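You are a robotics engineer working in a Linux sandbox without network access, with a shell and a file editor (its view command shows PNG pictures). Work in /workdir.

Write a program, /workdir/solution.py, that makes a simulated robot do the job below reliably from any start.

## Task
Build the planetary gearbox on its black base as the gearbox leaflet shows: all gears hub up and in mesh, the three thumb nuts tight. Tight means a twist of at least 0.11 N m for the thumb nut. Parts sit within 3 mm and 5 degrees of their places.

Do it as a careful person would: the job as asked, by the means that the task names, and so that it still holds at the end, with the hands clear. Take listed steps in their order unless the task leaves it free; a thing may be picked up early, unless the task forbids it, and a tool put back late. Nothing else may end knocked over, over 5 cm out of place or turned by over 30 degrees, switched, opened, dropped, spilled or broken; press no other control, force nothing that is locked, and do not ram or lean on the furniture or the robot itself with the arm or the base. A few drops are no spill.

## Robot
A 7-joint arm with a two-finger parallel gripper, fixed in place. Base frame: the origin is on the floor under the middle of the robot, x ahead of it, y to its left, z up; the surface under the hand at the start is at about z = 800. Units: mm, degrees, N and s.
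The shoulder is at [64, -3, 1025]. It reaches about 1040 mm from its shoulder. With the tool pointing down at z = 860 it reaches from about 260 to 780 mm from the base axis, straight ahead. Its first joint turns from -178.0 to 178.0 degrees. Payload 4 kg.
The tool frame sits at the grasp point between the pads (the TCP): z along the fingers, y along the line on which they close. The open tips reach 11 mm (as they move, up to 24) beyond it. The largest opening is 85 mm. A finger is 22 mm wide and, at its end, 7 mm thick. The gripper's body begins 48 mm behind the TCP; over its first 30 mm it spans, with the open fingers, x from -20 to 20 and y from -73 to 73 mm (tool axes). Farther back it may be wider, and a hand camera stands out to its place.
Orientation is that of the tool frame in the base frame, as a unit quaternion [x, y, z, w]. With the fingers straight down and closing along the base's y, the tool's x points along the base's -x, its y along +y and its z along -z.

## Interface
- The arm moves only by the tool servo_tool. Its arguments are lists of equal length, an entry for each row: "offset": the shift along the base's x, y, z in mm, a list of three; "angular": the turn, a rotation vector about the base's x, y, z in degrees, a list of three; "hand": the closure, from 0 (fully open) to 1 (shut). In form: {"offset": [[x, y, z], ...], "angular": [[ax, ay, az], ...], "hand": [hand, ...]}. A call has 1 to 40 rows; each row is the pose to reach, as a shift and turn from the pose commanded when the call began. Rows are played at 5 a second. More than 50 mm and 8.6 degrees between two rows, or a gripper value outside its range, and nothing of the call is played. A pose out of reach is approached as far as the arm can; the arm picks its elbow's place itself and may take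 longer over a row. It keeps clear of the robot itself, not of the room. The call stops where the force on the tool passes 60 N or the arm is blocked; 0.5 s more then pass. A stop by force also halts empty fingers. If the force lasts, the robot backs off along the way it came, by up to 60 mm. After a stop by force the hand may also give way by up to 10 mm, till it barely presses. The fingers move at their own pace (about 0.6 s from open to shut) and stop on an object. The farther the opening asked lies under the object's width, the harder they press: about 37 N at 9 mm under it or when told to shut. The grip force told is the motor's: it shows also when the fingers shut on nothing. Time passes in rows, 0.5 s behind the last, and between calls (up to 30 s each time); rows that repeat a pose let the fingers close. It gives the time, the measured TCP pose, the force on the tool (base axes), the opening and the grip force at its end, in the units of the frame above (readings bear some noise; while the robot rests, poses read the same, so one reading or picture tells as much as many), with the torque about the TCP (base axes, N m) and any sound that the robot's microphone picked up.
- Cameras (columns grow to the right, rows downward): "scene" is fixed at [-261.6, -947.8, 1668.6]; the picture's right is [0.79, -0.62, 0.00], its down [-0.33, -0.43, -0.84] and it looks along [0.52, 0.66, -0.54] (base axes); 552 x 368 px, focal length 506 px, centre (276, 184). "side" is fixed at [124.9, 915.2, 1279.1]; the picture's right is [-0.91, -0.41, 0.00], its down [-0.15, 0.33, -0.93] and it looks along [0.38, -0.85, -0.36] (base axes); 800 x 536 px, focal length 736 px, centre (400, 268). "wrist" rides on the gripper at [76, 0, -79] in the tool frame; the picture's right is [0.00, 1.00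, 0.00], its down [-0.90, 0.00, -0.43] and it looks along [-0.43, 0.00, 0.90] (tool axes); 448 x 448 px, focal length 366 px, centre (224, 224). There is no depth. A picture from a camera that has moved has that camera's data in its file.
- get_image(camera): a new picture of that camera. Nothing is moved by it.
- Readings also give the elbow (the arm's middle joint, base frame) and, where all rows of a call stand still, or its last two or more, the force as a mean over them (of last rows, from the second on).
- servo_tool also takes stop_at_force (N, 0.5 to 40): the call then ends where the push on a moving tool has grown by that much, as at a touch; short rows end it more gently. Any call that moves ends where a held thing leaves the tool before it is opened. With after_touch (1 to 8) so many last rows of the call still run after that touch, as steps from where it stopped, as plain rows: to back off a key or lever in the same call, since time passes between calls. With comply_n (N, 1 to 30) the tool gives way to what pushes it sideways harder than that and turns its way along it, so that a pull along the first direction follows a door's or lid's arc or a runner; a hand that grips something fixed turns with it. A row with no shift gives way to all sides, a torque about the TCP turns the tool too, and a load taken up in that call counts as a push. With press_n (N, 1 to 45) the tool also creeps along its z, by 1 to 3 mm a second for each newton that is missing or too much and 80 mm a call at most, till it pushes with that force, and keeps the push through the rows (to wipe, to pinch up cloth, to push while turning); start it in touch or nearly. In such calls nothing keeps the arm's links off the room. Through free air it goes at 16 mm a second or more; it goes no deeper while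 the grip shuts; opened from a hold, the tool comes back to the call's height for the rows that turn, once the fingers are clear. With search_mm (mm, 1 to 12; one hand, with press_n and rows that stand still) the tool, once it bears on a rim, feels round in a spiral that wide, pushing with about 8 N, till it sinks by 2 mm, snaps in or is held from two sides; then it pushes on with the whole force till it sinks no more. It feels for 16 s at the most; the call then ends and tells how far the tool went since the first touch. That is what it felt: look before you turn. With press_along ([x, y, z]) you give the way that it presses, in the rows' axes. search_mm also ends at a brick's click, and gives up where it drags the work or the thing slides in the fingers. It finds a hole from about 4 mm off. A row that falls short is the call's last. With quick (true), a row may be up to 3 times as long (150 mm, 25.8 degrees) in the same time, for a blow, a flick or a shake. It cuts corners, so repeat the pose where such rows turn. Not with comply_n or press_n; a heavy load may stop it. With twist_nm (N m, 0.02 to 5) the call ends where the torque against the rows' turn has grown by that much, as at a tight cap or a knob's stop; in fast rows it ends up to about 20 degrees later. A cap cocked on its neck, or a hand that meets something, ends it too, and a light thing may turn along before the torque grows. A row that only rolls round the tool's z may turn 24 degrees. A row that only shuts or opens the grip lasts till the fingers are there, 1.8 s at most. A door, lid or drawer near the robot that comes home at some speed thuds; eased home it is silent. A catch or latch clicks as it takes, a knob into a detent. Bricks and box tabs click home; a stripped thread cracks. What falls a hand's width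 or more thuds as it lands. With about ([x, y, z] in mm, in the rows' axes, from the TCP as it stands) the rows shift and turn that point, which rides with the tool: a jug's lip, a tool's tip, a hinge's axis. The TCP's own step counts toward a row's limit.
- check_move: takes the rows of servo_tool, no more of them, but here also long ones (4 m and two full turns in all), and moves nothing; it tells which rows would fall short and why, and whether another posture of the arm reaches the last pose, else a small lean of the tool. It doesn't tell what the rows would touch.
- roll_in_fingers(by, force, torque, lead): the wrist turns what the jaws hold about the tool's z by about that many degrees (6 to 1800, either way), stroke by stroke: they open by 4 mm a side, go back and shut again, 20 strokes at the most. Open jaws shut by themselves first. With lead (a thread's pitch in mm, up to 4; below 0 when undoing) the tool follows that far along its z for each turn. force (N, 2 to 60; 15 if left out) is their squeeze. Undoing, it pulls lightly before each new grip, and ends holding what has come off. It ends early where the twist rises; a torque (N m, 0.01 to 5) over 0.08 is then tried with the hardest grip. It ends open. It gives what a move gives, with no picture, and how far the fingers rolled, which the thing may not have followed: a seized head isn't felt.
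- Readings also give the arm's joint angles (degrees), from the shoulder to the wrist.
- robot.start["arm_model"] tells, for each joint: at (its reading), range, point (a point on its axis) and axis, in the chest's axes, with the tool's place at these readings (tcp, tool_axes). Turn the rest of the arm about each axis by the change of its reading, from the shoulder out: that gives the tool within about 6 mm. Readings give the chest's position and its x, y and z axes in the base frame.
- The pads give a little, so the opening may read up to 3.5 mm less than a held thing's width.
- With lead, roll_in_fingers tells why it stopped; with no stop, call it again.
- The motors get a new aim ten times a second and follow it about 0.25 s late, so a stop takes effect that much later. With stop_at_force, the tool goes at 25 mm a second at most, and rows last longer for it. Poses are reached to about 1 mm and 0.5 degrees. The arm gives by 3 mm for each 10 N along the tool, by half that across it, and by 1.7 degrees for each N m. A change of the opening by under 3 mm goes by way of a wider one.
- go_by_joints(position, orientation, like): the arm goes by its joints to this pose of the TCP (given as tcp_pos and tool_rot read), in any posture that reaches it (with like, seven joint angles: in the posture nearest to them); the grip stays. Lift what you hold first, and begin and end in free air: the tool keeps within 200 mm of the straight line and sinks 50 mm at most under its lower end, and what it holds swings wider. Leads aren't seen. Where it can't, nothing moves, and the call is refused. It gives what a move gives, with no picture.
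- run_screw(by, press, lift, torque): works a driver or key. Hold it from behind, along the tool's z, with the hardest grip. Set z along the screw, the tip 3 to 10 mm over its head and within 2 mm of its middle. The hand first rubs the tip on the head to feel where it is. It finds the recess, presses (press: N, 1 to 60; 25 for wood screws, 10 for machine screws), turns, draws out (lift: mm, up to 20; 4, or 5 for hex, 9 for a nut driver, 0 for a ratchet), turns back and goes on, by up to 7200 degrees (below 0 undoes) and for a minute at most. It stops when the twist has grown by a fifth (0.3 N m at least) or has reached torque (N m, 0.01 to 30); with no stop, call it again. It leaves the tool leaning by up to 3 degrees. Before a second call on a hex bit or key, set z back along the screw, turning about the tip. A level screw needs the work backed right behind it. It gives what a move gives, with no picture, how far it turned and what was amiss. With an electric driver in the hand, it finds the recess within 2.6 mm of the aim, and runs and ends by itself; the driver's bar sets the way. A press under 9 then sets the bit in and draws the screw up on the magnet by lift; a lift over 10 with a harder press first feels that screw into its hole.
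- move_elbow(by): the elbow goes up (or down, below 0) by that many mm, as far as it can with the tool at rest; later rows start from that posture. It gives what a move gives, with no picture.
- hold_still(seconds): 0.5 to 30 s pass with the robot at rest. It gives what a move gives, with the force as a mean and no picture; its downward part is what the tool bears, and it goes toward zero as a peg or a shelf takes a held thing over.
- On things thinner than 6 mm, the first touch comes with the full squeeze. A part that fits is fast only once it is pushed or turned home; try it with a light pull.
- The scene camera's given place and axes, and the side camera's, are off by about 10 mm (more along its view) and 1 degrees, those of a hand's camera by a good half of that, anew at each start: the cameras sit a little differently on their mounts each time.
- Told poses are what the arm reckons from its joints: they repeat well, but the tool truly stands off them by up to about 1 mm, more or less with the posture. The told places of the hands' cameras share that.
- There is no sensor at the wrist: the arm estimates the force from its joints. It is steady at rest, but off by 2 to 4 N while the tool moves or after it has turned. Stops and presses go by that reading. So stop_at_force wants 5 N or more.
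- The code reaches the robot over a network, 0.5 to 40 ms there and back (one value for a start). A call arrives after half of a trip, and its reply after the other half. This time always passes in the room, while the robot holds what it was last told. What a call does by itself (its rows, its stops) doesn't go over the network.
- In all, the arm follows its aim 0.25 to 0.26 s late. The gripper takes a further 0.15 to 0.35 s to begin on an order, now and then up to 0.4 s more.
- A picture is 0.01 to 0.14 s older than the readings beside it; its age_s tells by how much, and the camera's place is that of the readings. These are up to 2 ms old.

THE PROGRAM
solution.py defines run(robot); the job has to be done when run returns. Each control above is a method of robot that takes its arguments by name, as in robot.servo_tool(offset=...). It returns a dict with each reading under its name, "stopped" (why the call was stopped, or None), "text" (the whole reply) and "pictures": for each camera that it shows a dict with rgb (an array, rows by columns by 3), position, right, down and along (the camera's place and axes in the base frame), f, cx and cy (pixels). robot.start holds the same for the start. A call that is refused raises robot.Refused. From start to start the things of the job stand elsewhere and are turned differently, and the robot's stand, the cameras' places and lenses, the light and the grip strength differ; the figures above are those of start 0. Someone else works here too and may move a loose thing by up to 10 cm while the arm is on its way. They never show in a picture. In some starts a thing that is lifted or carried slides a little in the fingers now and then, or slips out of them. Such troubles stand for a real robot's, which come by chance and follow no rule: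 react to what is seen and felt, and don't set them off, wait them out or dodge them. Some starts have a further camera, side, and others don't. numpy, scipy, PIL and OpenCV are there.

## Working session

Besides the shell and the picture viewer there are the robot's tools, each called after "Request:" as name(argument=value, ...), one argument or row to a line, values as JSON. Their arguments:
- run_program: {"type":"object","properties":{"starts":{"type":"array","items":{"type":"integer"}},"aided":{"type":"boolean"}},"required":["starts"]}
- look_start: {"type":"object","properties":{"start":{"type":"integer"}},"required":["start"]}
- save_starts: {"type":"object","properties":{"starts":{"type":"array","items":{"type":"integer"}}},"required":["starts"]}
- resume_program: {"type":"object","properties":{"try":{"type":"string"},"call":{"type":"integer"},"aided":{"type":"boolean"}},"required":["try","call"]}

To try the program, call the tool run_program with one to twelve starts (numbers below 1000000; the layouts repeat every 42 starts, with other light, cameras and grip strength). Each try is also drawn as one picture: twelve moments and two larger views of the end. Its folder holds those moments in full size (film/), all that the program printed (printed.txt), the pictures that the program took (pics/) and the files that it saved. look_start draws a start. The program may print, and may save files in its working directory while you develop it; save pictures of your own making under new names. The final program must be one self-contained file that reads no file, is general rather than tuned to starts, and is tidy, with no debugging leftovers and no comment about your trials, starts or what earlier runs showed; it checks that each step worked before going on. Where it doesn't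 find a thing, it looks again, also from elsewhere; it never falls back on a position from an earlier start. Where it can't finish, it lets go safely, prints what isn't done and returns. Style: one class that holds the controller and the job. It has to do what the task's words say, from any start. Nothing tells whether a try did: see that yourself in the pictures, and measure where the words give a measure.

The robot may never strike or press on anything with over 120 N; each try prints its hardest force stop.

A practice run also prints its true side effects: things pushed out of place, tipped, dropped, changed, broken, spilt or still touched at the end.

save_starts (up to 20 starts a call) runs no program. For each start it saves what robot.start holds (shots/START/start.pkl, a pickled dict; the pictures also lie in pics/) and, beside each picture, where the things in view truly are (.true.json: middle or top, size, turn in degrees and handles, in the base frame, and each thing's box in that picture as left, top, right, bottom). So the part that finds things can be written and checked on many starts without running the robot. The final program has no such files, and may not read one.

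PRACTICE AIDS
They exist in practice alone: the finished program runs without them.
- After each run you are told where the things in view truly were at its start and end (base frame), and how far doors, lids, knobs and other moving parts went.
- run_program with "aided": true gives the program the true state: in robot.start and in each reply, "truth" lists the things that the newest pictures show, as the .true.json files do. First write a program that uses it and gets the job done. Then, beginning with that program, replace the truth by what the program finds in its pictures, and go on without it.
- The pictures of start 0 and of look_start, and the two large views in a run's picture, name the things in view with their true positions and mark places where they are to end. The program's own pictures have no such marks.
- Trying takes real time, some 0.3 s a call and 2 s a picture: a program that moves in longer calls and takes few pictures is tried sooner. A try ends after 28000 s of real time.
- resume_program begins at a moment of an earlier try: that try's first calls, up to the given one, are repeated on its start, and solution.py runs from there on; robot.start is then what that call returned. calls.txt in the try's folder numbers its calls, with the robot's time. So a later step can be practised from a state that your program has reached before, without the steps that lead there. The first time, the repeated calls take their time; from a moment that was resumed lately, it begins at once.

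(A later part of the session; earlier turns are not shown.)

```bash
cd /workdir/dev; cat p5_arm.py p6_parts.py
```

```text
class GearboxBuilder:
    """The arm's controller and the job."""

    def __init__(self, robot):
        self.robot = robot
        self.reading = robot.start
        self.arm = robot.start["arm_model"]
        self.chest = shift(robot.start["chest position"])
        self.chest[:3, :3] = np.array(robot.start["chest axes"]).T
        self.shoulder = apply(self.chest, self.arm["point"][0][:2] + self.arm["point"][1][2:])
        self.closure = 0.0
        self.aim = self.tool
        self.mount = inverse(self.tool) @ self.told_camera(robot.start["pictures"]["wrist"])
        self.mount_error = np.eye(4)
        self.base = None
        self.bench = BENCH_GUESS
        self.ground = None
        self.bench_top = None
        self.floors = None
        self.maps = {}
        self.mistaken = []
        self.loose = []
        self.fitted = []
        self.held = None
        self.setbacks = 0
        self.chance = np.random.default_rng(0)

    # ------------------------------------------------------------ the arm

    @property
    def tool(self):
        pose = shift(self.reading["tcp_pos"])
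        pose[:3, :3] = Rotation.from_quat(self.reading["tool_rot"]).as_matrix()
        return pose

    @property
    def opening(self):
        return self.reading["gripper_width"]

    def azimuth(self, point):
        return bearing(point - self.shoulder)

    def roll_of(self, pose):
        """Turn of the hand from its middle position, in which the camera is on the far side."""
        return wrap(spin_of(pose) - self.azimuth(apply(pose, WRIST)))

    def attitude(self, point, roll=0.0, lean=0.0):
        """Tool attitude over a point, with the fingers leaning away from the robot."""
        out = self.azimuth(point)
        return tool_attitude(towards(out) * np.sin(np.radians(lean)) - Z * np.cos(np.radians(lean)), out + roll)

    def forward(self, joints):
        """Tool pose at these joint angles, with a point on each joint's axis and its direction."""
        chain, points, axes = self.chest, [], []
        for angle, rest, point, axis in zip(joints, self.arm["at"], self.arm["point"], self.arm["axis"]):
            point, axis = np.array(point), np.array(axis)
            points.append(apply(chain, point))
            axes.append(chain[:3, :3] @ axis)
            chain = chain @ placed(turn(axis * (angle - rest)), point, point)
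        tool = shift(self.arm["tcp"])
        tool[:3, :3] = np.array(self.arm["tool_axes"]).T
        return chain @ tool, np.array(points), np.array(axes)

    def solve(self, pose, joints):
        """Joint angles for the pose with the third joint as given, the wrist bent down and room to spare, or None."""
        joints, moving = np.array(joints, float), [0, 1, 3, 4, 5, 6]
        low, high = np.array(self.arm["range"]).T
        for _ in range(25):
            now, points, axes = self.forward(joints)
            error = np.r_[(origin(pose) - origin(now)) / 300, np.radians(turn_vector(pose @ inverse(now)))]
            if np.linalg.norm(error) < 1e-3:
                inside = (joints > low + [5, 5, 5, 12, 5, 4, 8]) & (joints < high - [5, 5, 5, 2, 5, 4, 8])
                bend = np.cos(np.radians(joints[4])) * np.sin(np.radians(joints[5]))
                return joints if inside.all() and joints[5] > 0 and bend > 0.2 else None
            jacobian = np.c_[np.cross(axes, origin(now) - points) / 300, axes][moving].T
            step = np.degrees(np.linalg.solve(jacobian.T @ jacobian + 1e-4 * np.eye(6), jacobian.T @ error))
            joints[moving] += step * min(1.0, 25 / np.abs(step).max())
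        return None

    def posture(self, pose):
        """Joint angles that reach the pose with the elbow up, or None."""
        return self.solve(pose, [self.azimuth(apply(pose, WRIST)), 35, 0, 80, 0, 65, self.roll_of(pose)])

    def command(self, control, aim=None, **arguments):
        """Calls a control and keeps track of the commanded pose; says whether it ran to its end."""
        try:
            self.reading = control(**arguments)
        except self.robot.Refused:
            return False
        done = not self.reading["stopped"] and "out of reach" not in self.reading["text"]
        self.aim = aim if done and aim is not None else self.tool
        return done

    def play(self, poses, **options):
        """One servo call through these tool poses; says whether it ran to its end."""
        start = self.aim
        done = self.command(self.robot.servo_tool, None if "press_n" in options else poses[-1],
                            offset=[(origin(p) - origin(start)).tolist() for p in poses],
                            angular=[turn_vector(p @ inverse(start)).tolist() for p in poses],
                            hand=[self.closure] * len(poses), **options)
        if "on the row's line" in self.reading["text"]:
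            self.aim = min(paced([start] + poses, 1), key=lambda pose: row_count(pose, self.tool, 50))
        return done

    def glide(self, pose, speed=100.0, **options):
        """Moves straight to a pose and comes to rest; says whether it got there."""
        rows = paced([self.aim, pose], speed) + [pose]
        return all(self.play(rows[k:k + 40], **options) for k in range(0, len(rows), 40))

    def swing_to(self, goal, last):
        """Moves all joints evenly to a pose and its posture, in stages short enough for the arm to take no detour."""
        first = np.array(self.reading["joint angles"])
        stages = np.linspace(first, last, int(np.abs(last - first)[:6].max() / 45) + 2)[1:]
        poses = [self.forward(joints)[0] for joints in stages[:-1]] + [goal]
        return all(self.command(self.robot.go_by_joints, pose, position=origin(pose).tolist(), like=joints.tolist(),
                                orientation=Rotation.from_matrix(pose[:3, :3]).as_quat().tolist())
                   for pose, joints in zip(poses, stages))

    def set_opening(self, opening):
        closure = float(np.clip(1 - opening / WIDE_OPEN, 0, 1))
        if closure != self.closure:
            self.closure = closure
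            self.play([self.aim] * 3)

    def heights_with(self, parts):
        heights = self.ground.copy()
        for part in parts:
            points = apply(part.pose, part.shape.skin)
            np.maximum.at(heights, map_cells(self.base, points), points[:, 2] + 0.6)
        return heights

    def chart_obstacles(self, without=None):
        """Height maps of all that stands on the bench, widened by several margins."""
        heights = self.heights_with([part for part in self.loose + self.fitted if part is not without])
        self.maps = {margin: grown(heights, margin) for margin in (1, 2, 4, 6, 12)}

    def headroom(self, points, margin):
        return float((points[:, 2] - self.maps[margin][map_cells(self.base, points)]).min())

    def clearance(self, pose, fingers, roomy=False):
        """Least height of the hand over whatever is under it or close beside it."""
        return min(self.headroom(apply(pose, fingers), 6 if roomy else 2),
                   self.headroom(apply(pose, BODY_POINTS), 12 if roomy else 6) - (10 if roomy else 4))

    def open_in_the_clear(self, opening):
        """Moves the empty fingers, after rising if they would brush something."""
        if self.maps:
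            swept = np.concatenate([finger_points(o) for o in np.linspace(self.opening, opening, 6)])
            lift = 6 - self.headroom(apply(self.aim, swept), 6)
            if lift > 0:
                self.glide(self.within_reach(shift(lift * Z) @ self.aim), speed=80)
        self.set_opening(opening)

    def within_reach(self, pose):
        """The pose, shifted level just enough for the elbow to be neither straight nor folded."""
        span = apply(pose, WRIST) - self.shoulder
        level = np.linalg.norm(span[:2])
        nearest, farthest = np.sqrt(np.maximum(np.square([252, 730]) - span[2] ** 2, 0))
        return shift(towards(bearing(span)) * (np.clip(level, nearest, farthest) - level)) @ pose

    def cheapest(self, choices):
        """Of (cost, tool pose) pairs, the cheapest pose within reach."""
        ranked = sorted(choices, key=lambda choice: choice[0] + self.whim())
        return next((pose for _, pose in ranked if self.posture(pose) is not None), None)

    def whim(self):
        """A random cost, so that what has just failed is tried in another way."""
        return self.chance.uniform(0, 5 * self.setbacks)

    def way_is_clear(self, first, last):
        """Whether the hand and its load pass over everything as the joints move evenly between two postures."""
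        points = np.r_[finger_points(self.opening), BODY_POINTS]
        if self.held:
            points = np.r_[points, apply(self.held.grip, self.held.shape.skin[::5])]
        way = np.linspace(first, last, int(np.abs((last - first) * [1, 1, 1, 1, 0.5, 0.5, 0.2]).max()) + 2)
        return not self.maps or all(self.headroom(apply(self.forward(joints)[0], points), 12) > 13
                                    for joints in self.chance.permutation(way))

    def lookout(self, point=X):
        """A tool pose well above everything, near the robot on the side of the point."""
        place = apply(turn(Z * bearing(point)), LOOKOUT)
        return shift(place) @ self.attitude(place)

    def travel(self, goal):
        """Goes to a pose, by way of the lookout if there is no shorter way; says whether it got there."""
        held = self.holding()
        return self.hop(goal) or (held == self.holding() and self.hop(self.lookout(origin(goal))) and self.hop(goal))

    def hop(self, goal):
        """Rises as far as need be, swings over and comes down to a pose; says whether it got there."""
        ends, postures = [self.aim, goal], [np.array(self.reading["joint angles"]), self.posture(goal)]
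        if postures[1] is None:
            return False
        for level in np.arange(min(self.aim[2, 3], goal[2, 3]), LOOKOUT[2] + 100, 15):
            for k, pose in enumerate((self.aim, goal)):
                for straightening in (0, 0.25, 0.5) if level > pose[2, 3] else ():
                    lean = swing(axis_of(pose), axis_of(pose) - straightening * (axis_of(pose) + Z))
                    raised = self.within_reach(placed(lean @ pose, 0 * Z, np.r_[pose[:2, 3], level]))
                    joints = self.solve(raised, postures[k])
                    if joints is not None:
                        ends[k], postures[k] = raised, joints
                        break
            if self.way_is_clear(*postures):
                return ((ends[0] is self.aim or self.glide(ends[0])) and self.swing_to(ends[1], postures[1])
                        and (ends[1] is goal or self.glide(goal)))
        return False

    # ------------------------------------------------------------ the camera

    @staticmethod
    def told_camera(picture):
        pose = shift(picture["position"])
        axes = np.array([picture["right"], picture["down"], picture["along"]]).T
        pose[:3, :3] = Rotation.from_matrix(axes).as_matrix()
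        return pose

    def look(self):
        picture = self.robot.get_image(camera="wrist")["pictures"]["wrist"]
        told = self.told_camera(picture)
        view = SimpleNamespace(
            image=np.asarray(picture["rgb"], np.uint8), told=told, camera=told @ self.mount_error,
            f=picture["f"], centre=np.array([picture["cx"], picture["cy"]]) - 0.5,
            tool=self.tool, opening=self.opening)
        fingers = np.zeros(view.image.shape[:2], np.uint8)
        for block in finger_blocks(view.opening):
            corners = np.rint(project(view, apply(view.tool, block))).astype(np.int32)
            cv2.fillConvexPoly(fingers, cv2.convexHull(corners), 1)
        view.clear = cv2.dilate(fingers, np.ones((5, 5))) == 0
        view.field = edge_field(view.image)
        return view

    def look_at(self, point, distance, roll=0.0, lean=25.0):
        """A picture with the point in its middle, or None; the hand leans further if reach needs it."""
        for extra in (0, 5, 10, 15, 20, 25, -10, -20, -30):
            pose = placed(self.attitude(point, roll, lean + extra), apply(self.mount, distance * Z), point)
            if self.posture(pose) is not None:
                return self.look() if self.travel(pose) else None
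        return None

    # ------------------------------------------------------------ the base

    def find_base(self):
        height = BENCH_GUESS + PLATE_HEIGHT
        self.hop(self.lookout())
        for reach, azimuth in itertools.product((520, 400, 640), (0, 35, -35, 65, -65)):
            point = self.shoulder * [1, 1, 0] + reach * towards(azimuth) + height * Z
            view = self.look_at(point, 430, lean=35)
            rough = view and spot_base(view, height)
            if rough is not None and self.calibrate(rough):
                return
        raise RuntimeError("the gearbox base was not found")

    def calibrate(self, rough):
        """Solves for the camera's mounting error and the base's pose from views of the bushes."""
        views, sightings = [], []

        def poses(q):
            return rough @ shift(q[:3]) @ turn(Z * q[3]), shift(q[4:7]) @ turn(q[7:])

        def misfit(q):
            base, error = poses(q)
            bushes = bush_points(base)
            pixels = [project(view, bushes[k], view.told @ error) - pixel for view, k, pixel in sightings]
            return np.r_[np.ravel(pixels), 0.3 * q / [99, 99, 5, 99, 5, 5, 10, 1, 1, 1]]

        q, residue = np.zeros(10), np.inf
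        for aside, distance, roll, lean in (
                (0, 300, 0, 25), (110, 290, 0, 25), (-110, 290, 0, 25), (0, 200, 0, 25), (0, 210, -75, 0),
                (0, 210, -150, 0), (0, 220, -140, 22), (0, 210, 0, 0), (0, 210, 75, 0), (0, 220, 140, 22),
                (0, 210, 150, 0), (0, 330, 70, 15)):
            base, self.mount_error = poses(q)
            view = self.look_at(origin(base) + aside * towards(self.azimuth(origin(base)) + 90), distance, roll, lean)
            if view is None:
                continue
            spotted = spot_base(view, base[2, 3])
            if spotted is None and not views:
                return False
            if spotted is not None:
                base = shift(origin(spotted)) @ turn(Z * (spin_of(base) + wrap(spin_of(spotted) - spin_of(base), 120)))
            pixels = [bush_pixel(view, guess) for guess in bush_points(base)]
            sightings += [(view, k, pixel) for k, pixel in enumerate(pixels) if pixel is not None]
            views.append(view)
            solution = least_squares(misfit, q, loss="soft_l1", f_scale=0.5)
            q, residue = solution.x, np.median(np.abs(solution.fun))
        if len(sightings) < 15 or residue > 0.8:
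            self.mount_error = np.eye(4)
            return False
        base, self.mount_error = poses(q)
        self.mount = self.mount @ self.mount_error
        self.base = min((base @ turn(Z * third) for third in (0, 120, 240)),
                        key=lambda pose: plate_lightness(views, pose))
        self.bench = self.base[2, 3] - PLATE_HEIGHT
        return True

    def follow_base(self):
        """The base is not bolted down: looks whether it has shifted, and notes where to."""
        self.open_in_the_clear(WIDE_OPEN)
        views = list(filter(None, [self.look_at(origin(self.base), 330, roll, 15) for roll in (0, -70, 70)]))
        plate, offsets = self.base @ shift(-PLATE_THICKNESS * Z), level_grid(105, 1.5)
        trials = [(match_scores(PLATE, pose, views, offsets, 120), pose)
                  for pose in (plate @ turn(Z * spin) for spin in range(-30, 31, 2))]
        scores, plate = max(trials, key=lambda trial: trial[0].max())
        plate, score = refine(PLATE, shift(offsets[scores.argmax()]) @ plate, views, slack=(9, 9, 0.01, 0.01, 0.01, 9))
        moved = plate @ shift(PLATE_THICKNESS * Z) @ inverse(self.base)
        if score > 0.5 and np.abs(bush_points(moved @ self.base) - bush_points(self.base)).max() > 1.2:
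            self.base = moved @ self.base
            for part in self.fitted:
                part.pose = moved @ part.pose
            self.survey()

    # ------------------------------------------------------------ finding the loose parts

    def fitted_of(self, shape):
        return [part for part in self.fitted if part.shape is shape]

    def still_to_fit(self, shape):
        return shape.count - len(self.fitted_of(shape))

    def on_base(self, part):
        return middle_of(part)[2] > self.base[2, 3]

    def best_views(self, views, point, radius):
        rim = point + radius * towards(np.arange(0, 360, 45.0))
        shares = [(in_sight(view, self.base, rim).mean(), view) for view in views]
        costs = [(np.linalg.norm(origin(view.camera) - point) / share ** 2, view)
                 for share, view in shares if share > 0.6]
        return [view for _, view in sorted(costs, key=lambda pair: pair[0])[:4]]

    def recognise(self, shape, point, views, reach=8):
        """The best match for a part of this shape near the point, however it lies."""
        part = new_part(shape, shift(point - shape.middle))
        views = self.best_views(views, point, shape.radius + 4)
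        if len(views) < 2:
            return part
        around = map_cells(self.base, point + level_grid(shape.radius + 4, 2))
        floors, counts = np.unique(self.floors[around], return_counts=True)
        for rests in (shape.rests[:1], shape.rests[1:2], shape.rests[2:]):
            if rests and (part.score < SURE or shape is NUT):
                pose, score = best_pose(shape, views, point, floors[np.argsort(-counts)[:3]], reach, rests)
                middle = apply(pose, shape.middle)
                floor = self.floors[map_cells(self.base, middle + level_grid(3, 3))].min()
                if score > part.score and middle[2] > floor:
                    part.pose, part.score = pose, score
        return part

    def survey(self, missing=None, stagger=0):
        """Pictures the base and the bench round it, and lists the parts that are still loose."""
        self.open_in_the_clear(WIDE_OPEN)
        rows = ((-125, range(-400, 401, 160)), (0, range(480, -481, -160)),
                (140, (-400, -250, -110, 0, 110, 250, 400)))
        views = [self.look_at(origin(self.base) - 20 * Z, 270, roll + stagger / 3, 5) for roll in (135, 45, -45, -135)]
        views += [self.look_at(apply(self.base, [x + stagger / 2, y + stagger, -PLATE_HEIGHT]), 320)
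                  for x, row in rows for y in row]
        views = [view for view in views if view]
        self.ground, self.bench_top = chart_bench(self.base, views) or (self.ground, self.bench_top)
        if self.ground is None:
            return
        self.floors = np.where(self.ground > self.bench + RACK + 1, np.float32(self.bench), self.ground)
        on_plate = ndimage.binary_erosion(PLATE_AREA, iterations=2)
        self.floors[on_plate] = np.round(grown(self.heights_with(self.fitted), 4))[on_plate]
        self.loose = []
        for shape in (RING, BRIDGE, NUT, SUN, PLANET, PIN):
            if self.still_to_fit(shape):
                self.loose += self.find_parts(shape, views, shape is missing)
        self.chart_obstacles()

    def find_parts(self, shape, views, thorough):
        """The loose parts of a shape; a thorough search goes on to the base itself if one is lacking."""
        matches, parts = [], []
        for places in likely_places(self.base, views, shape, self.bench_top, self.floors):
            matches += [self.recognise(shape, point, views) for point in places
                        if not any(touches(part, point, 3) for part in self.loose)]
            parts = self.best_of(shape, matches)
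            if not thorough or sum(part.score > SURE for part in parts) == self.still_to_fit(shape):
                break
        return parts

    def best_of(self, shape, matches):
        """As many distinct matches as there are parts to fit; for pins, which are faint, also doubtful ones."""
        parts, wanted = [], self.still_to_fit(shape)
        known = self.loose + [other for other in self.mistaken if other.shape is shape]
        for part in sorted(matches, key=lambda match: -match.score):
            if (wanted and part.score > (0.45 if shape is PIN else 0.3)
                    and not any(touches(other, middle_of(part), 3) for other in known + parts)):
                parts.append(part)
                wanted -= part.score > SURE or shape is not PIN
        return parts

    def close_view(self, point, radius, others):
        """A picture of the point from as near as is safe, from another side than the other views."""
        points = np.r_[finger_points(self.opening), BODY_POINTS]
        rim = point + radius * towards(np.arange(0, 360, 45.0)) - 5 * Z
        choices = []
        for roll, lean in itertools.product(range(-150, 151, 30), (-5, 10, 25, 45)):
            for distance in range(150 + int(radius), 300, 15):
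                pose = placed(self.attitude(point, roll, lean), apply(self.mount, distance * Z), point)
                if self.headroom(apply(pose, points), 12) > 14:
                    eye = apply(pose, origin(self.mount))
                    apart = min([angle_between(eye - point, origin(view.camera) - point) for view in others] + [40])
                    cost = distance + 0.15 * abs(roll - self.roll_of(self.aim)) - 4 * apart
                    cost += 1.5 * abs(angle_between(eye - point, Z) - 28)
                    choices.append((cost + 300 * behind_plate(eye, self.base, rim).mean(), pose))
                    break
        pose = self.cheapest(choices)
        return self.look() if pose is not None and self.travel(pose) else None

    def inspect(self, part, shape):
        """Looks closely from several sides whether the part is there and of this shape, and how it lies."""
        self.open_in_the_clear(WIDE_OPEN)
        views = []
        for _ in range(3):
            views += filter(None, [self.close_view(middle_of(part), shape.radius, views)])
            seen = self.recognise(shape, middle_of(part), views, reach=6)
            if seen.score > SURE:
                break
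        if seen.score < LIKELY:
            return False
        part.shape, part.pose, part.score = shape, seen.pose, seen.score
        self.settle(part)
        return True

    def settle(self, part):
        """A part is not sunk into what it lies on; if it is nearly upright on a flat place, it is exactly so."""
        floor = self.floors[map_cells(self.base, middle_of(part) + level_grid(6, 3))].min()
        sunk = floor + min(height for _, height in part.shape.rests) - middle_of(part)[2]
        part.pose = shift(np.clip(sunk, 0, 2.5) * Z) @ part.pose
        foot = origin(part.pose) + part.shape.radius * towards(np.arange(0, 360, 30.0))
        flat = np.ptp(self.floors[map_cells(self.base, foot)]) < 1
        if tilt_of(part.pose) < (8 if flat or part.shape.radius < 20 else 1):
            part.pose = plumb(part.pose, part.shape.height * 0.7 * Z)

    def locate(self, shape):
        """A loose part of this shape, freshly measured; looks over the whole bench again if need be."""
        for stagger in (0, 50, -50, 25, None):
            alike = [part for part in self.loose
                     if part.shape is shape or (part.shape.colour == shape.colour and part.score < SURE)]
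            doubtful = []
            alike.sort(key=lambda p: (p.shape is not shape, not self.on_base(p), self.whim() / 50 - p.score))
            for part in alike:
                if self.inspect(part, shape):
                    if part.score > SURE or shape is not PIN or self.on_base(part):
                        return part
                    doubtful.append(part)
                elif part.shape is shape:
                    self.forget(part)
                    if part.score > SURE:
                        break
                    self.mistaken.append(part)
            if doubtful:
                return max(doubtful, key=lambda p: p.score - self.whim() / 100)
            if stagger is not None:
                self.mistaken = [] if stagger < 0 else self.mistaken
                self.survey(shape if self.maps else None, stagger)
        raise RuntimeError(f"no {shape.name} was found")

    def forget(self, part):
        self.loose = [other for other in self.loose if other is not part]
        self.chart_obstacles()
```

```bash
cd /workdir/dev; cat p7_handle.py p8_job.py
```

```text
    # ------------------------------------------------------------ taking and moving parts

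    def workable(self, pose):
        """Whether the arm can reach the pose, back out of it along the fingers and rise from there."""
        return all(self.posture(shift(up * Z) @ pose @ shift(-back * Z)) is not None
                   for up, back in ((0, 0), (0, APPROACH), (60, 0)))

    def grasps(self, part, candidates, give=4.5, narrowing=1.0):
        """Of the candidate holds, those that touch nothing else, best first.

        `give` is the doubt about the width; `narrowing` lets the fingers' sides come nearer to things.
        """
        found = []
        for (hold, width, penalty), gap in itertools.product(candidates, (11, 6)):
            pose = part.pose @ hold
            fingers = np.r_[finger_points(width + gap), finger_points(width - 2)] * [narrowing, 1, 1]
            lean = 180 - tilt_of(pose)
            if lean < MOST_LEAN and all(self.clearance(pose @ shift(-back * Z), fingers) > 0.6
                                        for back in (0, 15, 30, APPROACH)):
                cost = penalty + lean ** 2 / 150 + 0.03 * abs(self.roll_of(pose)) + 11 - gap
                cost += 12 * (self.clearance(pose, fingers, roomy=True) < 0.6) + 20 * abs(pose[2, 1])
                found.append(SimpleNamespace(hold=hold, width=width, gap=gap, give=give, cost=cost + self.whim()))
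        for grasp in sorted(found, key=lambda g: g.cost):
            if self.workable(part.pose @ grasp.hold):
                yield grasp

    def free_spot(self, shape):
        """The flat place within easy reach that has the most room round it."""
        heights = self.maps[2]
        flat = (cv2.morphologyEx(heights, cv2.MORPH_GRADIENT, np.ones((3, 3))) < 0.5) & self.bench_top
        room = np.minimum(ndimage.distance_transform_edt(flat), shape.radius + 45)
        room += 0.3 * np.minimum(ndimage.distance_transform_edt(heights < self.bench + 40), 150)
        rows, columns = np.mgrid[:MAP_SIZE[0]:5, :MAP_SIZE[1]:5].reshape(2, -1)
        points = map_points(self.base, rows, columns, heights[rows, columns])
        beyond = np.maximum(np.abs(np.linalg.norm((points - self.shoulder)[:, :2], axis=1) - 520) - 60, 0)
        return points[np.argmax(room[rows, columns] - 0.3 * beyond
                                - 0.05 * np.linalg.norm(points - origin(self.base), axis=1))]

    def plan_move(self, part):
        """A grasp, and a pose in the open to set the part down in: upright if one turn can do it."""
        shape, spot = part.shape, self.free_spot(part.shape)
        dead_ends = []
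        for tilt, height in [rest for rest in shape.rests if rest[0] in (0, 90, 180)]:
            for grasp, target in self.moves(part, spot + height * Z, tilt):
                if any(angle_between(axis_of(target), axis) < 12 for axis in dead_ends):
                    continue
                if tilt != 90 or any(self.moves(new_part(shape, target), spot + shape.middle, 0)):
                    return grasp, target
                dead_ends.append(axis_of(target))
        return self.plan_rescue(part, spot)

    def plan_rescue(self, part, spot):
        """Any grasp at all on a part that is hemmed in, and a pose to set it down in just as it lies."""
        middle = middle_of(part)
        height = middle[2] - apply(part.pose, part.shape.skin)[:, 2].min() + 0.5
        grasps = (g for narrowing in (1, 0.85, 0.7, 0.55) for g in self.grasps(part, straddles(part), 25, narrowing))
        for grasp in itertools.islice(grasps, 20):
            for heading in self.azimuth(spot) - self.azimuth(middle) + np.array([0, 45, -45, 90, -90]):
                pose = placed(turn(Z * heading) @ part.pose, part.shape.middle, spot + height * Z) @ grasp.hold
                pose = shift(max(0.0, 1.2 - self.clearance(pose, finger_points(grasp.width + 8))) * Z) @ pose
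                if self.workable(pose):
                    return grasp, pose @ inverse(grasp.hold)
        return None, None

    def moves(self, part, point, tilt):
        """Grasps and poses, best first, for setting a part down at a tilt with its middle at a point."""
        outward = towards(self.azimuth(point))
        pitches = [pitch for pitch in range(-170, 181, 10) if abs(abs(pitch) - tilt) < MOST_LEAN]
        for end_over_end in (0, 180) if part.shape is PIN and tilt_of(part.pose) > 45 else (0,):
            part.pose = part.pose @ placed(turn(X * end_over_end), part.shape.middle, part.shape.middle)
            found = []
            for grasp in itertools.islice(self.grasps(part, holds(part, part.shape.bands, pitches)), 60):
                fingers = finger_points(grasp.width + 8)
                for attitude in set_down_attitudes(grasp.hold, tilt):
                    pose = placed(attitude, part.shape.middle, point) @ grasp.hold
                    lean = 180 - tilt_of(pose)
                    drop = max(0.0, 1.2 - self.clearance(pose, fingers)) if lean < MOST_LEAN else np.inf
                    if drop < 3:
                        cost = grasp.cost + lean ** 2 / 150 + 6 * drop + 0.03 * abs(self.roll_of(pose))
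                        found.append((cost + 60 * abs(axis_of(attitude) @ outward), grasp, shift(drop * Z) @ pose))
            for _, grasp, pose in sorted(found, key=lambda move: move[0]):
                if self.workable(pose):
                    yield grasp, pose @ inverse(grasp.hold)

    def holding(self):
        return self.held is not None and self.reading["grip_force"] > 3 and self.opening > 4

    def pick(self, part, grasp):
        """Takes the part and lifts it; says whether it is in the hand as planned."""
        self.chart_obstacles()
        self.open_in_the_clear(grasp.width + grasp.gap)
        if not self.travel(part.pose @ grasp.hold @ shift(-APPROACH * Z)):
            return False
        pose, score = refine(part.shape, part.pose, [self.look()], slack=(2, 2, 0.15, 0.2, 0.2, 2))
        if score > 0.3:
            part.pose = pose
            self.settle(part)
        elif not part.faint:
            part.faint = True
            return False
        pose = part.pose @ grasp.hold
        self.glide(pose @ shift(-34 * Z))
        if self.glide(pose, speed=25, stop_at_force=10) or self.glide(pose, speed=15, stop_at_force=10):
            self.set_opening(0)
        if self.closure < 1 or self.opening < 4 or not -grasp.give < self.opening - grasp.width < grasp.give / 2:
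            self.set_opening(grasp.width + grasp.gap)
            self.glide(pose @ shift(-APPROACH * Z), speed=80)
            return False
        self.held = SimpleNamespace(shape=part.shape, width=grasp.width, grip=centred(inverse(self.tool) @ part.pose))
        self.forget(part)
        self.check_grip()
        lifted = self.glide(shift(30 * unit(Z - axis_of(self.aim))) @ self.aim, speed=25, stop_at_force=20)
        if self.holding() and not lifted:
            self.loose.append(self.let_go())
        return self.holding()

    def check_grip(self):
        """Measures how the part lies in the fingers, where it may have slid or turned."""
        view = self.look()
        pose, self.held.score = held_pose(self.held.shape, self.held.grip, view)
        self.held.grip = centred(inverse(view.tool) @ pose)

    def carry(self, target):
        """Brings the held part to a pose in free air and checks on it; says whether it is still held."""
        for _ in range(2):
            if self.holding() and self.travel(target @ inverse(self.held.grip)) and self.holding():
                self.check_grip()
                return True
        return False

    def lower(self, target, speed=8):
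        """Lowers the held part until it bears on something; gives its height over the target pose."""
        for _ in range(2):
            self.glide(shift(-(self.height_over(target) + 5) * Z) @ self.aim, speed, stop_at_force=9)
            if self.height_over(target) < 1.2:
                break
        return self.height_over(target)

    def height_over(self, target):
        return (self.tool @ self.held.grip)[2, 3] - target[2, 3]

    def let_go(self, gap=4):
        """Opens the fingers a little and draws them back."""
        part = new_part(self.held.shape, self.tool @ self.held.grip, score=2.0)
        self.set_opening(self.held.width + gap)
        self.held = None
        self.glide(self.aim @ shift(-APPROACH * Z), speed=80)
        return part

    def set_down(self, target):
        """Puts the held part on the bench; says whether it got there."""
        if not self.carry(shift(20 * Z) @ target):
            return False
        self.glide(shift(6 * Z) @ target @ inverse(self.held.grip), speed=25, stop_at_force=10)
        self.lower(target, speed=6)
        self.loose.append(self.let_go(gap=10))
        self.chart_obstacles()
        return True

    def empty_hand(self):
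        """Puts down a part that did not go in, or looks for one that has slipped out."""
        if self.holding():
            spot = self.free_spot(self.held.shape)
            self.set_down(shift(spot) @ turn(Z * spin_of(self.attitude(spot) @ self.held.grip)))
        if self.holding():
            raise RuntimeError(f"the {self.held.shape.name} could not be put down")
        if self.held:
            missing, self.held = self.held.shape, None
            self.survey(missing)

    def fetch(self, shape, seats):
        """Gets a part into the hand, held so that it can be fitted; first sets it upright if need be."""
        while self.setbacks < 10:
            part = self.locate(shape)
            self.chart_obstacles(without=part)
            small, tilt = shape.radius < 20, tilt_of(part.pose)
            pitches = () if tilt > (1 if small else 20) else (0,) if small else (0, -7, 7, -14, 14)
            grasp = next((g for g in itertools.islice(self.grasps(part, holds(part, shape.bands[:1], pitches)), 40)
                          if self.choose_seat(seats, inverse(g.hold), g.width) is not None), None)
            if grasp is None:
                grasp, target = self.plan_move(part)
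                if grasp and self.pick(part, grasp) and self.set_down(target):
                    self.setbacks += 0.3
                    continue
            elif self.pick(part, grasp):
                return
            if grasp is None or (shape is PIN and part.score < SURE and not self.held):
                self.forget(part)
                self.mistaken.append(part)
            self.setbacks += 1
            self.empty_hand()
        raise RuntimeError(f"the {shape.name} could not be taken and fitted")

    def choose_seat(self, seats, grip, width):
        """Of a part's equally good final poses on the base, the one that suits the hand best."""
        fingers, choices = finger_points(width + 4), []
        for seat in seats:
            pose = self.base @ seat @ inverse(grip)
            roll = self.roll_of(pose)
            if abs(roll) < 145 and self.headroom(apply(pose, BODY_POINTS), 6) > 4:
                crowding = sum(self.headroom(apply(pose, fingers), margin) < -1.5 for margin in (1, 2, 4, 6))
                choices.append((15 * crowding + 0.05 * abs(roll) + 0.02 * abs(roll - self.roll_of(self.aim)), pose))
        pose = self.cheapest(choices)
        return None if pose is None else pose @ grip

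    # ------------------------------------------------------------ fitting

    def insert(self, seat, entry, rocking):
        """Lowers the held part into its seat; where it catches, feels for the hole or rocks it into mesh."""
        if not self.carry(shift((entry + 14) * Z) @ seat):
            return False
        self.glide(shift((entry + 4) * Z) @ seat @ inverse(self.held.grip), speed=25, stop_at_force=10)
        for attempt in range(5):
            left = self.lower(seat)
            if left < 2.5 or attempt == 4 or not self.holding():
                break
            if (left < min(entry - 3, TOOTH_HEIGHT + 4)) != (attempt == 2):
                self.play([self.aim @ turn(Z * rocking * np.sin(k * np.pi / 10)) for k in range(1, 21)], press_n=4)
            else:
                self.play([self.aim] * 3, press_n=8, search_mm=4)
        if self.holding() and left < 2.5 and np.linalg.norm(origin(self.tool @ self.held.grip) - origin(seat)) < 5:
            return True
        self.glide(shift((entry + 14 - left) * Z) @ self.aim, speed=20)
        return False

    def start_thread(self, seat):
        """Sets the held nut on its stud and turns it until a light pull no longer lifts it."""
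        entry = STUD_TOP - SHOULDER - ARM_THICKNESS
        seat = seat @ turn(Z * (100 - self.roll_of(seat @ inverse(self.held.grip))))
        for attempt in range(2):
            if not self.carry(shift((entry + 14) * Z) @ seat):
                break
            if self.lower(seat) > entry - 0.5 or attempt:
                self.play([self.aim] * 3, press_n=6, search_mm=3)
            if self.holding() and 3 < self.height_over(seat) < entry + 2:
                pivot = apply(self.aim, origin(self.held.grip))
                self.play([placed(turn(-Z * 8 * k), pivot, pivot) @ self.aim for k in range(1, 21)], press_n=4)
                rest = self.aim
                self.glide(shift(6 * Z) @ rest, speed=5, stop_at_force=8)
                if self.holding() and self.tool[2, 3] - rest[2, 3] < 1.2:
                    return self.glide(shift(Z) @ rest, speed=10)
            self.glide(shift((entry + 14 - self.height_over(seat)) * Z) @ self.aim, speed=20, stop_at_force=15)
        return False

    def roll_nut(self, by, torque):
        """Turns the nut between the fingers; gives how far, and whether the twist rose to the torque."""
        self.command(self.robot.roll_in_fingers, by=by, lead=np.sign(by) * NUT_PITCH, torque=torque)
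        self.closure = 1.0 if self.holding() else 1 - self.opening / WIDE_OPEN
        return abs(self.reading.get("fingers rolled", 0)), "torque asked for" in (self.reading["stopped"] or "")

    def tighten(self, seat):
        """Runs the nut down its stud until the twist shows it tight; backs it off if it jams on the way."""
        due, rolled = 360 * self.height_over(seat) / NUT_PITCH, 0
        for torque in (NUT_TWIST,) * 4 + (0.8 * NUT_TWIST, 0.65 * NUT_TWIST):
            turned, tight = self.roll_nut(900, torque)
            rolled += turned
            if tight and self.roll_nut(60, torque)[1]:
                if rolled > due / 2:
                    return True
                self.roll_nut(-min(rolled + 500, 1800), 2 * NUT_TWIST)
                break
        return False

    def confirm(self, part, seat, least_score):
        """Looks whether the part now sits in its seat, and notes how the gears' teeth stand."""
        for again in (False, True):
            if again:
                self.open_in_the_clear(WIDE_OPEN)
            view = (again and self.look_at(origin(seat), 230, lean=0)) or self.look()
            part.pose, part.score = seated_pose(part.shape, shift(origin(seat)) @ turn(Z * spin_of(part.pose)), view)
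            if part.score > least_score and np.linalg.norm(origin(part.pose) - origin(seat)) < 2.5:
                part.pose = shift(origin(seat)) @ turn(Z * spin_of(part.pose))
                self.fitted.append(part)
                self.chart_obstacles()
                return True
        return False

    def read_teeth(self):
        """Measures anew how the teeth of the fitted gears stand."""
        self.open_in_the_clear(WIDE_OPEN)
        view = self.look_at(origin(self.base), 210)
        for gear in self.fitted_of(SUN) + self.fitted_of(PLANET) if view else ():
            gear.pose = shift(origin(gear.pose)) @ turn(Z * spin_of(seated_pose(gear.shape, gear.pose, view)[0]))

    def tooth_phase(self, shape):
        spins = [spin_of(inverse(self.base) @ gear.pose) for gear in self.fitted_of(shape)]
        return np.angle(np.exp(12j * np.radians(spins)).sum(), deg=True) / 12

    def seat_spins(self, shape):
        """The turns about its axis, on the base, at which a part goes in."""
        if shape is PLANET:
            return 15 - self.tooth_phase(SUN) + np.arange(0, 360, 30)
        if shape is RING:
            return 5 + self.tooth_phase(PLANET) / 3 + np.arange(0, 360, 10)
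        return POST_ANGLES if shape is BRIDGE else np.arange(0, 360, 6)

    def fit(self, shape, place, entry=0.0, rocking=0.0):
        """Fits one part at a place on the base, trying again until it is seen to be there."""
        self.setbacks = 0
        while True:
            if shape is PLANET or shape is RING:
                self.read_teeth()
            seats = [shift(place) @ turn(Z * spin) for spin in self.seat_spins(shape)]
            self.fetch(shape, seats)
            seat = self.choose_seat(seats, self.held.grip, self.held.width)
            if seat is None:
                home = False
            elif shape is NUT:
                home = self.start_thread(seat) and self.tighten(seat)
            else:
                home = self.insert(seat, entry, rocking)
            self.setbacks += 1
            if seat is None or (self.holding() and not home):
                self.empty_hand()
                self.follow_base()
            elif not self.confirm(self.let_go(), seat, LIKELY if home else 0.8):
                self.survey(missing=shape)
            elif shape is NUT and not home:
                raise RuntimeError("a thumb nut does not get tight")
            else:
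                return

    # ------------------------------------------------------------ the job

    def build(self):
        self.find_base()
        bushes = BUSH_CIRCLE * towards(np.array(BUSH_ANGLES))
        for bush in bushes:
            self.fit(PIN, bush - PIN_DEPTH * Z, entry=PIN_DEPTH, rocking=10)
        self.loose = [part for part in self.loose if part.shape is not PIN]
        self.fit(SUN, 0 * Z, entry=SHAFT_TOP, rocking=10)
        for bush in bushes:
            self.fit(PLANET, bush, entry=PIN.height - PIN_DEPTH, rocking=14)
        self.fit(RING, 0 * Z, entry=STUD_TOP - 4, rocking=5)
        self.fit(BRIDGE, SHOULDER * Z, entry=RING.height - SHOULDER, rocking=3)
        for hole in ARM_HOLES:
            self.fit(NUT, hole + (SHOULDER + ARM_THICKNESS) * Z)

    def withdraw(self):
        """Lowers anything still held until it rests, lets go, and lifts the hand clear."""
        if self.holding():
            self.lower(shift(self.bench * Z), speed=25)
            self.let_go()
        self.held = None
        self.hop(self.lookout(origin(self.tool)))

    def run(self):
        try:
            self.build()
            print("The gearbox is built and its three thumb nuts are tight.")
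        except Exception as trouble:
            left = [f"{self.still_to_fit(shape)} x {shape.name}"
                    for shape in (PIN, SUN, PLANET, RING, BRIDGE, NUT) if self.still_to_fit(shape)]
            print(f"Not finished: {trouble}. Still to fit: {', '.join(left) or 'nothing'}.")
        self.withdraw()


def run(robot):
    GearboxBuilder(robot).run()
```

```bash
cd /workdir/dev; cat t_dev.py t_quick.py t_drop.py data.py common.py drops.py seg.sh ed.py; ls ../runs | tail -30
```

```text
import time, pickle, traceback, resource
np.set_printoptions(precision=2,suppress=True,linewidth=200)
cv2.setNumThreads(1)
def ps(p): return f"{origin(p)} tilt {tilt_of(p):.1f} spin {spin_of(p):.1f}"
class Spy:
    def __init__(s,robot): s.r=robot; s.n=0; s.start=robot.start; s.Refused=robot.Refused; s.d=None; s.truth=[]
    def __getattr__(s,name):
        def call(**k):
            r=getattr(s.r,name)(**k); s.n+=1
            if name!='get_image' and 'tcp_pos' in r:
                o={a:b for a,b in k.items() if a not in('offset','angular','hand','position','orientation','like')}
                if 'offset' in k: o=f"{len(k['offset'])}r {np.array(k['offset'][-1])} {np.array(k['angular'][-1]).round(1)} {o or ''}"
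                extra={a:b for a,b in r.items() if not a.startswith('stopped') and a not in('stops so far','out of reach, approached as far as the arm can','mean force','stopped','text','clock','tcp_pos','tool_rot','force','wrist_torque','gripper_width','grip_force','joint angles','elbow',"joints allow a turn about the tool's z of",'chest position','chest axes','truth','pictures')}
                open('log.txt','a').write(f"   #{s.n} {r['clock']} {name[:5]} {o} -> {r['tcp_pos']} F{r['force']} T{r['wrist_torque']} w{r['gripper_width']}/{r['grip_force']} q{np.round(r['joint angles']).astype(int).tolist()} {(r['stopped'] or '').replace('the force on the tool changed by as much as was asked; the commanded pose now lies on the row','TOUCH').replace(chr(39)+'s line, as far along as the tool got','')} {extra or ''}\n")
            if r.get('truth'): s.truth=r['truth']
            return r
        return call
class Dev(GearboxBuilder):
    tag='base'; nv=0
    def note(self,*a): open('log.txt','a').write(f"@{self.robot.n} v{self.nv-1} "+' '.join(f'{x:.2f}' if isinstance(x,(float,np.floating)) else str(x) for x in a)+'\n')
    def recognise(self,*a,**k):
        self.last=super().recognise(*a,**k); return self.last
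    def build(self):
        try: super().build()
        except Exception: self.note(traceback.format_exc()); raise
    def look(self):
        v=super().look(); h=self.held
        pickle.dump(dict(truth=self.robot.truth,tag=self.tag,n=self.robot.n,png=cv2.imencode('.png',v.image)[1],told=v.told,tool=v.tool,opening=v.opening,f=v.f,centre=v.centre,base=self.base,err=self.mount_error,mount=self.mount,
            held=h and (h.shape.name,h.grip),parts=[(p.shape.name,p.pose) for p in self.loose],fitted=[(p.shape.name,p.pose) for p in self.fitted]),open('V.pkl','ab'))
        v.index=self.nv; self.nv+=1
        return v
def trace(name,show):
    f=getattr(GearboxBuilder,name,None)
    if f is None: return
    def g(self,*a,**k):
        old=self.tag; self.tag=name; before=self.held and self.held.grip
        r=f(self,*a,**k); self.tag=old
        try: self.note(name.upper(),*show(self,r,before,*a))
        except Exception as e: self.note(name.upper(),r,'(log error)',e)
        return r
    setattr(Dev,name,g)
trace('find_base',lambda s,r,b:(ps(s.base),origin(s.mount_error),turn_vector(s.mount_error)))
trace('survey',lambda s,r,b,*a:[f"\n      {p.shape.name} {middle_of(p).round(0)} t{tilt_of(p.pose):.0f} s{p.score:.2f}" for p in s.loose])
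trace('inspect',lambda s,r,b,p,sh:(r,sh.name,middle_of(s.last),'tilt',tilt_of(s.last.pose),'score',s.last.score,'was',p.score))
trace('pick',lambda s,r,b,p,g:(r,p.shape.name,middle_of(p),'pitch',180-tilt_of(g.hold),'roll',s.roll_of(s.tool),'gap',g.gap,'w',s.opening,s.reading['grip_force']))
trace('check_grip',lambda s,r,b,*a:(s.held.shape.name,origin(s.held.grip)-origin(b),turn_vector(s.held.grip@inverse(b)),s.held.score))
trace('plan_move',lambda s,r,b,p:(ps(r[1]@r[0].hold),'part',ps(r[1])))
trace('plan_rescue',lambda s,r,b,p,spot:(ps(p.pose@r[0].hold),'width',r[0].width,'cost',r[0].cost))
for n in ('fit','set_down','empty_hand','insert','start_thread','tighten','lower','roll_nut'): trace(n,lambda s,r,b,*a:(r,))
trace('confirm',lambda s,r,b,p,*a:(r,p.shape.name,p.score))
trace('follow_base',lambda s,r,b:(ps(s.base),))
trace('read_teeth',lambda s,r,b:([round(spin_of(inverse(s.base)@g.pose)%30,1) for g in s.fitted[3:]],))
def run(robot):
    t=time.time(); d=Dev(Spy(robot))
    try: d.run()
    except Exception: print(traceback.format_exc()[-600:]); d.note(traceback.format_exc())
    print('fitted',len(d.fitted),'real',round(time.time()-t),'cpu',round(time.process_time()),'MB',resource.getrusage(0).ru_maxrss//1000)

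Dev.tighten=lambda self,seat: True
_c=Dev.confirm
Dev.confirm=lambda self,part,seat,s: _c(self,part,shift(5.6*Z)@seat if part.shape is NUT else seat,s)

# practice only: lets parts fall on and beside the base, to exercise the recovery
_fetch,_survey,_fit=Dev.fetch,Dev.survey,Dev.fit
def fit_(self,shape,*a,**k):
    if not hasattr(self,'rng'): self.rng=np.random.default_rng(int(np.asarray(self.robot.start['pictures']['wrist']['rgb']).sum()))
    self.todrop=self.rng.random()<DROP[shape.name]; self.nsurv=0
    return _fit(self,shape,*a,**k)
DROP={'planet pin':.4,'sun gear':.5,'planet gear':.35,'ring gear':.5,'bearing bridge':.5,'thumb nut':.5}
def survey_(self,*a,**k):
    self.nsurv+=1
    if self.nsurv>4: raise RuntimeError('harness: too many surveys')
    return _survey(self,*a,**k)
def fetch_(self,shape,seats):
    _fetch(self,shape,seats)
    if not self.todrop: return
    self.todrop=False; r=self.rng
    seat=self.choose_seat(seats,self.held.grip,self.held.width)
    if seat is None: return
    hover={'planet pin':24,'sun gear':32,'planet gear':35,'ring gear':65,'bearing bridge':40,'thumb nut':22}[shape.name]
    off=0*Z if r.random()<.3 else r.uniform(5,85)*towards(r.uniform(0,360))
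    tilt=turn(towards(r.uniform(0,360))*r.uniform(0,25 if shape.radius<20 else 8))
    pose=placed(tilt@seat,0*Z,origin(seat)+off+(hover+r.uniform(0,25))*Z)
    pts=np.r_[apply(inverse(self.held.grip),np.r_[finger_points(self.opening+12),BODY_POINTS]),shape.skin]
    pose=shift(max(0,10-self.headroom(apply(pose,pts),6))*Z)@pose
    self.travel(pose@inverse(self.held.grip))
    self.note('DROP',shape.name,apply(inverse(self.base),origin(pose)),tilt_of(pose))
    self.set_opening(self.held.width+12); self.glide(shift(15*Z)@self.aim); self.set_opening(0)
Dev.fit,Dev.survey,Dev.fetch=fit_,survey_,fetch_
import sys,glob,pickle,os
from common import *
src=''.join(open(f).read() for f in sorted(glob.glob('/workdir/dev/p[0-9]_*.py')))
open('/workdir/dev/main.py','w').write(src)
from main import *
class Fake:
    def __init__(s,n): s.start=start(n%42)
    def get_image(s,camera): return {'pictures':{'wrist':s.p}}
def mkview(g,e):
    t=e['told']; g.robot.p=dict(rgb=cv2.imdecode(e['png'],1),position=t[:3,3],right=t[:3,0],down=t[:3,1],along=t[:3,2],f=e['f'],cx=224,cy=224)
    g.reading=dict(tcp_pos=e['tool'][:3,3],tool_rot=Rotation.from_matrix(e['tool'][:3,:3]).as_quat(),gripper_width=e['opening'])
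    v=g.look(); v.tag=e['tag']; return v
def load(n):
    D=pickle.load(open(sorted(glob.glob(f'/workdir/runs/*_start{n}/D.pkl'))[0],'rb'))
    g=GearboxBuilder(Fake(n)); g.base=D['base']; g.mount_error=D['err']; g.mount=D['mount']; g.bench=g.base[2,3]-PLATE_HEIGHT
    return g,[mkview(g,e) for e in D['log']],D['truth']
SETS=[0,1,2,5,11,13,15,26,29,33,40]
def overlay(shape,pose,v,size=300,half=None,gain=1.2,draw=True):
    c=apply(pose,shape.middle); u=project(v,c); half=half or max(shape.radius,shape.height/2)*1.5
    s=size/(2*half*v.f/np.linalg.norm(c-origin(v.camera)))
    M=np.array([[s,0,size/2-s*u[0]],[0,s,size/2-s*u[1]]])
    im=np.clip(cv2.warpAffine(v.image,M,(size,size),flags=cv2.INTER_CUBIC)*gain,0,255).astype(np.uint8)
    if draw:
        for p in visible_edges(shape,pose,v)[1]: cv2.circle(im,tuple(np.rint((M@np.r_[p,1])*16).astype(int).tolist()),12,(0,255,0),-1,cv2.LINE_AA,4)
    return im
BY={s.name:s for s in (PIN,SUN,PLANET,RING,BRIDGE,NUT)}
def load0():
    P=pickle.load(open('/workdir/runs/005_start0/P.pkl','rb')); g=GearboxBuilder(Fake(0)); x=np.load('/workdir/dev/x0.npy')[5:]; g.mount_error=shift(x[:3])@turn(x[3:]); V=[]
    for p in P:
        g.robot.p=p[1]; g.reading={'tcp_pos':p[2],'tool_rot':p[3],'gripper_width':p[4]}; V.append(g.look())
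    return g,V
def brute(shape,c,views,tilts,reach=3):
    G=level_grid(reach,.7); H=[]
    for t in tilts:
        for a in attitudes(shape,t):
            p=placed(a,shape.middle,np.array(c,float)); s=match_scores(shape,p,views,G,200); H.append((s.max(),shift(G[s.argmax()])@p))
    H.sort(key=lambda h:-h[0])
    return max((refine(shape,p,views) for _,p in H[:4]),key=lambda r:r[1])
def loadrun(name):
    d=sorted(glob.glob(f'/workdir/runs/{name}'))[-1]; n=int(d.split('start')[-1]); E=[]
    with open(d+'/V.pkl','rb') as f:
        while True:
            try: E.append(pickle.load(f))
            except EOFError: break
    g=GearboxBuilder(Fake(n)); e=E[-1]; g.base=e['base']; g.mount_error=e['err']; g.mount=e['mount']
    if g.base is not None: g.bench=g.base[2,3]-PLATE_HEIGHT
    return g,E
def resurvey(name,upto):
    """state after the survey that ended at view `upto`"""
    g,E=loadrun(name); k0=upto
    while E[k0-1]['tag']=='survey' and upto-k0<19: k0-=1
    e=E[upto]; g.base=e['base']; V=[mkview(g,x) for x in E[k0:upto+1]]
    g.fitted=[SimpleNamespace(shape=BY[n],pose=p,score=2) for n,p in e['fitted']]
    g.ground,g.bench_top=chart_bench(g.base,V)
    g.floors=np.where(g.ground>g.bench+RACK+1,np.float32(g.bench),g.ground)
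    g.loose=[SimpleNamespace(shape=BY[n],pose=p,score=1) for n,p in E[min(upto+1,len(E)-1)]['parts']]; g.chart_obstacles()
    g.reading=dict(g.reading); g.aim=g.tool; g.reading['joint angles']=g.posture(g.aim)
    return g,E,V
import pickle, json, glob, numpy as np
def truth(s):
    out=[]
    for f in sorted(glob.glob(f'/workdir/shots/{s}/pics/*.true.json')):
        for t in json.load(open(f))['things']:
            if not any(o['name']==t['name'] and o['centre']==t['centre'] for o in out): out.append(t)
    return out
def start(s): return pickle.load(open(f'/workdir/shots/{s}/start.pkl','rb'))
import cv2
def sheet(ims,cols,path='/tmp/a.png',scale=1,labels=None):
    ims=[np.ascontiguousarray(cv2.resize(np.ascontiguousarray(i),None,fx=scale,fy=scale,interpolation=cv2.INTER_CUBIC if scale>1 else cv2.INTER_AREA)) for i in ims]
    h=max(i.shape[0] for i in ims); w=max(i.shape[1] for i in ims)
    out=np.zeros((h*(-(-len(ims)//cols)),w*cols,3),np.uint8)
    for k,i in enumerate(ims):
        if i.ndim==2: i=np.dstack([i]*3)
        if labels: cv2.putText(i,str(labels[k]),(3,14),0,0.45,(0,255,0),1)
        out[k//cols*h:k//cols*h+i.shape[0],k%cols*w:k%cols*w+i.shape[1]]=i
    cv2.imwrite(path,out[:,:,::-1])
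import re,sys,glob
for d in sorted(glob.glob(f'/workdir/runs/{sys.argv[1]}*')):
    print('==',d.split('/')[-1]); on=False; o=[]
    for l in open(d+'/log.txt'):
        m=re.match(r'@(\d+) v(\d+) ([A-Z_]+) ?(.*)',l)
        if not m: continue
        n,v,k,r=m.groups(); nums=re.findall(r'-?\d+\.?\d*',r)
        if k=='DROP': on=True; o=[f"@{n} {r.split('[')[0]}{[round(float(x)) for x in nums[:3]]}:"]
        elif not on: continue
        elif k=='FIT': print('  ',*o,'OK'); on=False
        elif k=='SURVEY': o.append(f'S(v{v})')
        elif k=='INSPECT': o.append(f"{'I' if r[0]=='T' else 'i'}{float(nums[4]):.1f}"+(f"/t{float(nums[3]):.0f}/z{float(nums[2]):.0f}" if r[0]=='T' else ''))
        elif k=='CONFIRM': o.append(f"{'C' if r[0]=='T' else 'c'}{nums[0]}")
        elif k=='PLAN_RESCUE': o.append('noplan' if 'None' in r else 'rescue')
        elif k in('PICK','SET_DOWN','INSERT','START_THREAD'):
            if len(o)>1: o.append(k[:4] if r[0]=='T' else f'!{k[:4].lower()}@{n}')
        elif k=='FOLLOW_BASE': o.append('F')
    if on: print('  ',*o,'FAILED')
#!/bin/bash
# seg.sh run from to
awk -v a=$2 -v b=$3 '{n=$1; gsub(/[#@]/,"",n); if(($1~/^[#@]/) && n+0>=a && n+0<=b) print}' /workdir/runs/$1/log.txt | sed -E "s/\{'position'.*\]\} ->/->/; s/\{'(stops so|out of r).*//; s/ T\[[^]]*\]//; s/ q\[[^]]*\]//; s/ +/ /g; s/stop_at_force/stop/" | cut -c1-${4:-190}
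class F:
    def __init__(s,p): s.p='/workdir/dev/'+p; s.t=open(s.p).read()
    def __enter__(s): return s
    def __call__(s,a,b):
        assert s.t.count(a)==1,(s.t.count(a),a); s.t=s.t.replace(a,b)
    def between(s,a,b,new):
        i=s.t.index(a); j=s.t.index(b,i+1) if b else len(s.t); s.t=s.t[:i]+new+s.t[j:]
    def __exit__(s,t,*a):
        if t is None: open(s.p,'w').write(s.t)
012_start5
013_start46
013_start48
013_start49
013_start52
013_start53
013_start55
013_start59
013_start62
013_start68
014_start43
014_start46
014_start56
014_start58
014_start60
014_start61
014_start62
014_start63
014_start64
014_start65
015_start66
015_start67
015_start69
015_start70
015_start71
015_start72
015_start73
015_start74
015_start76
015_start77
```

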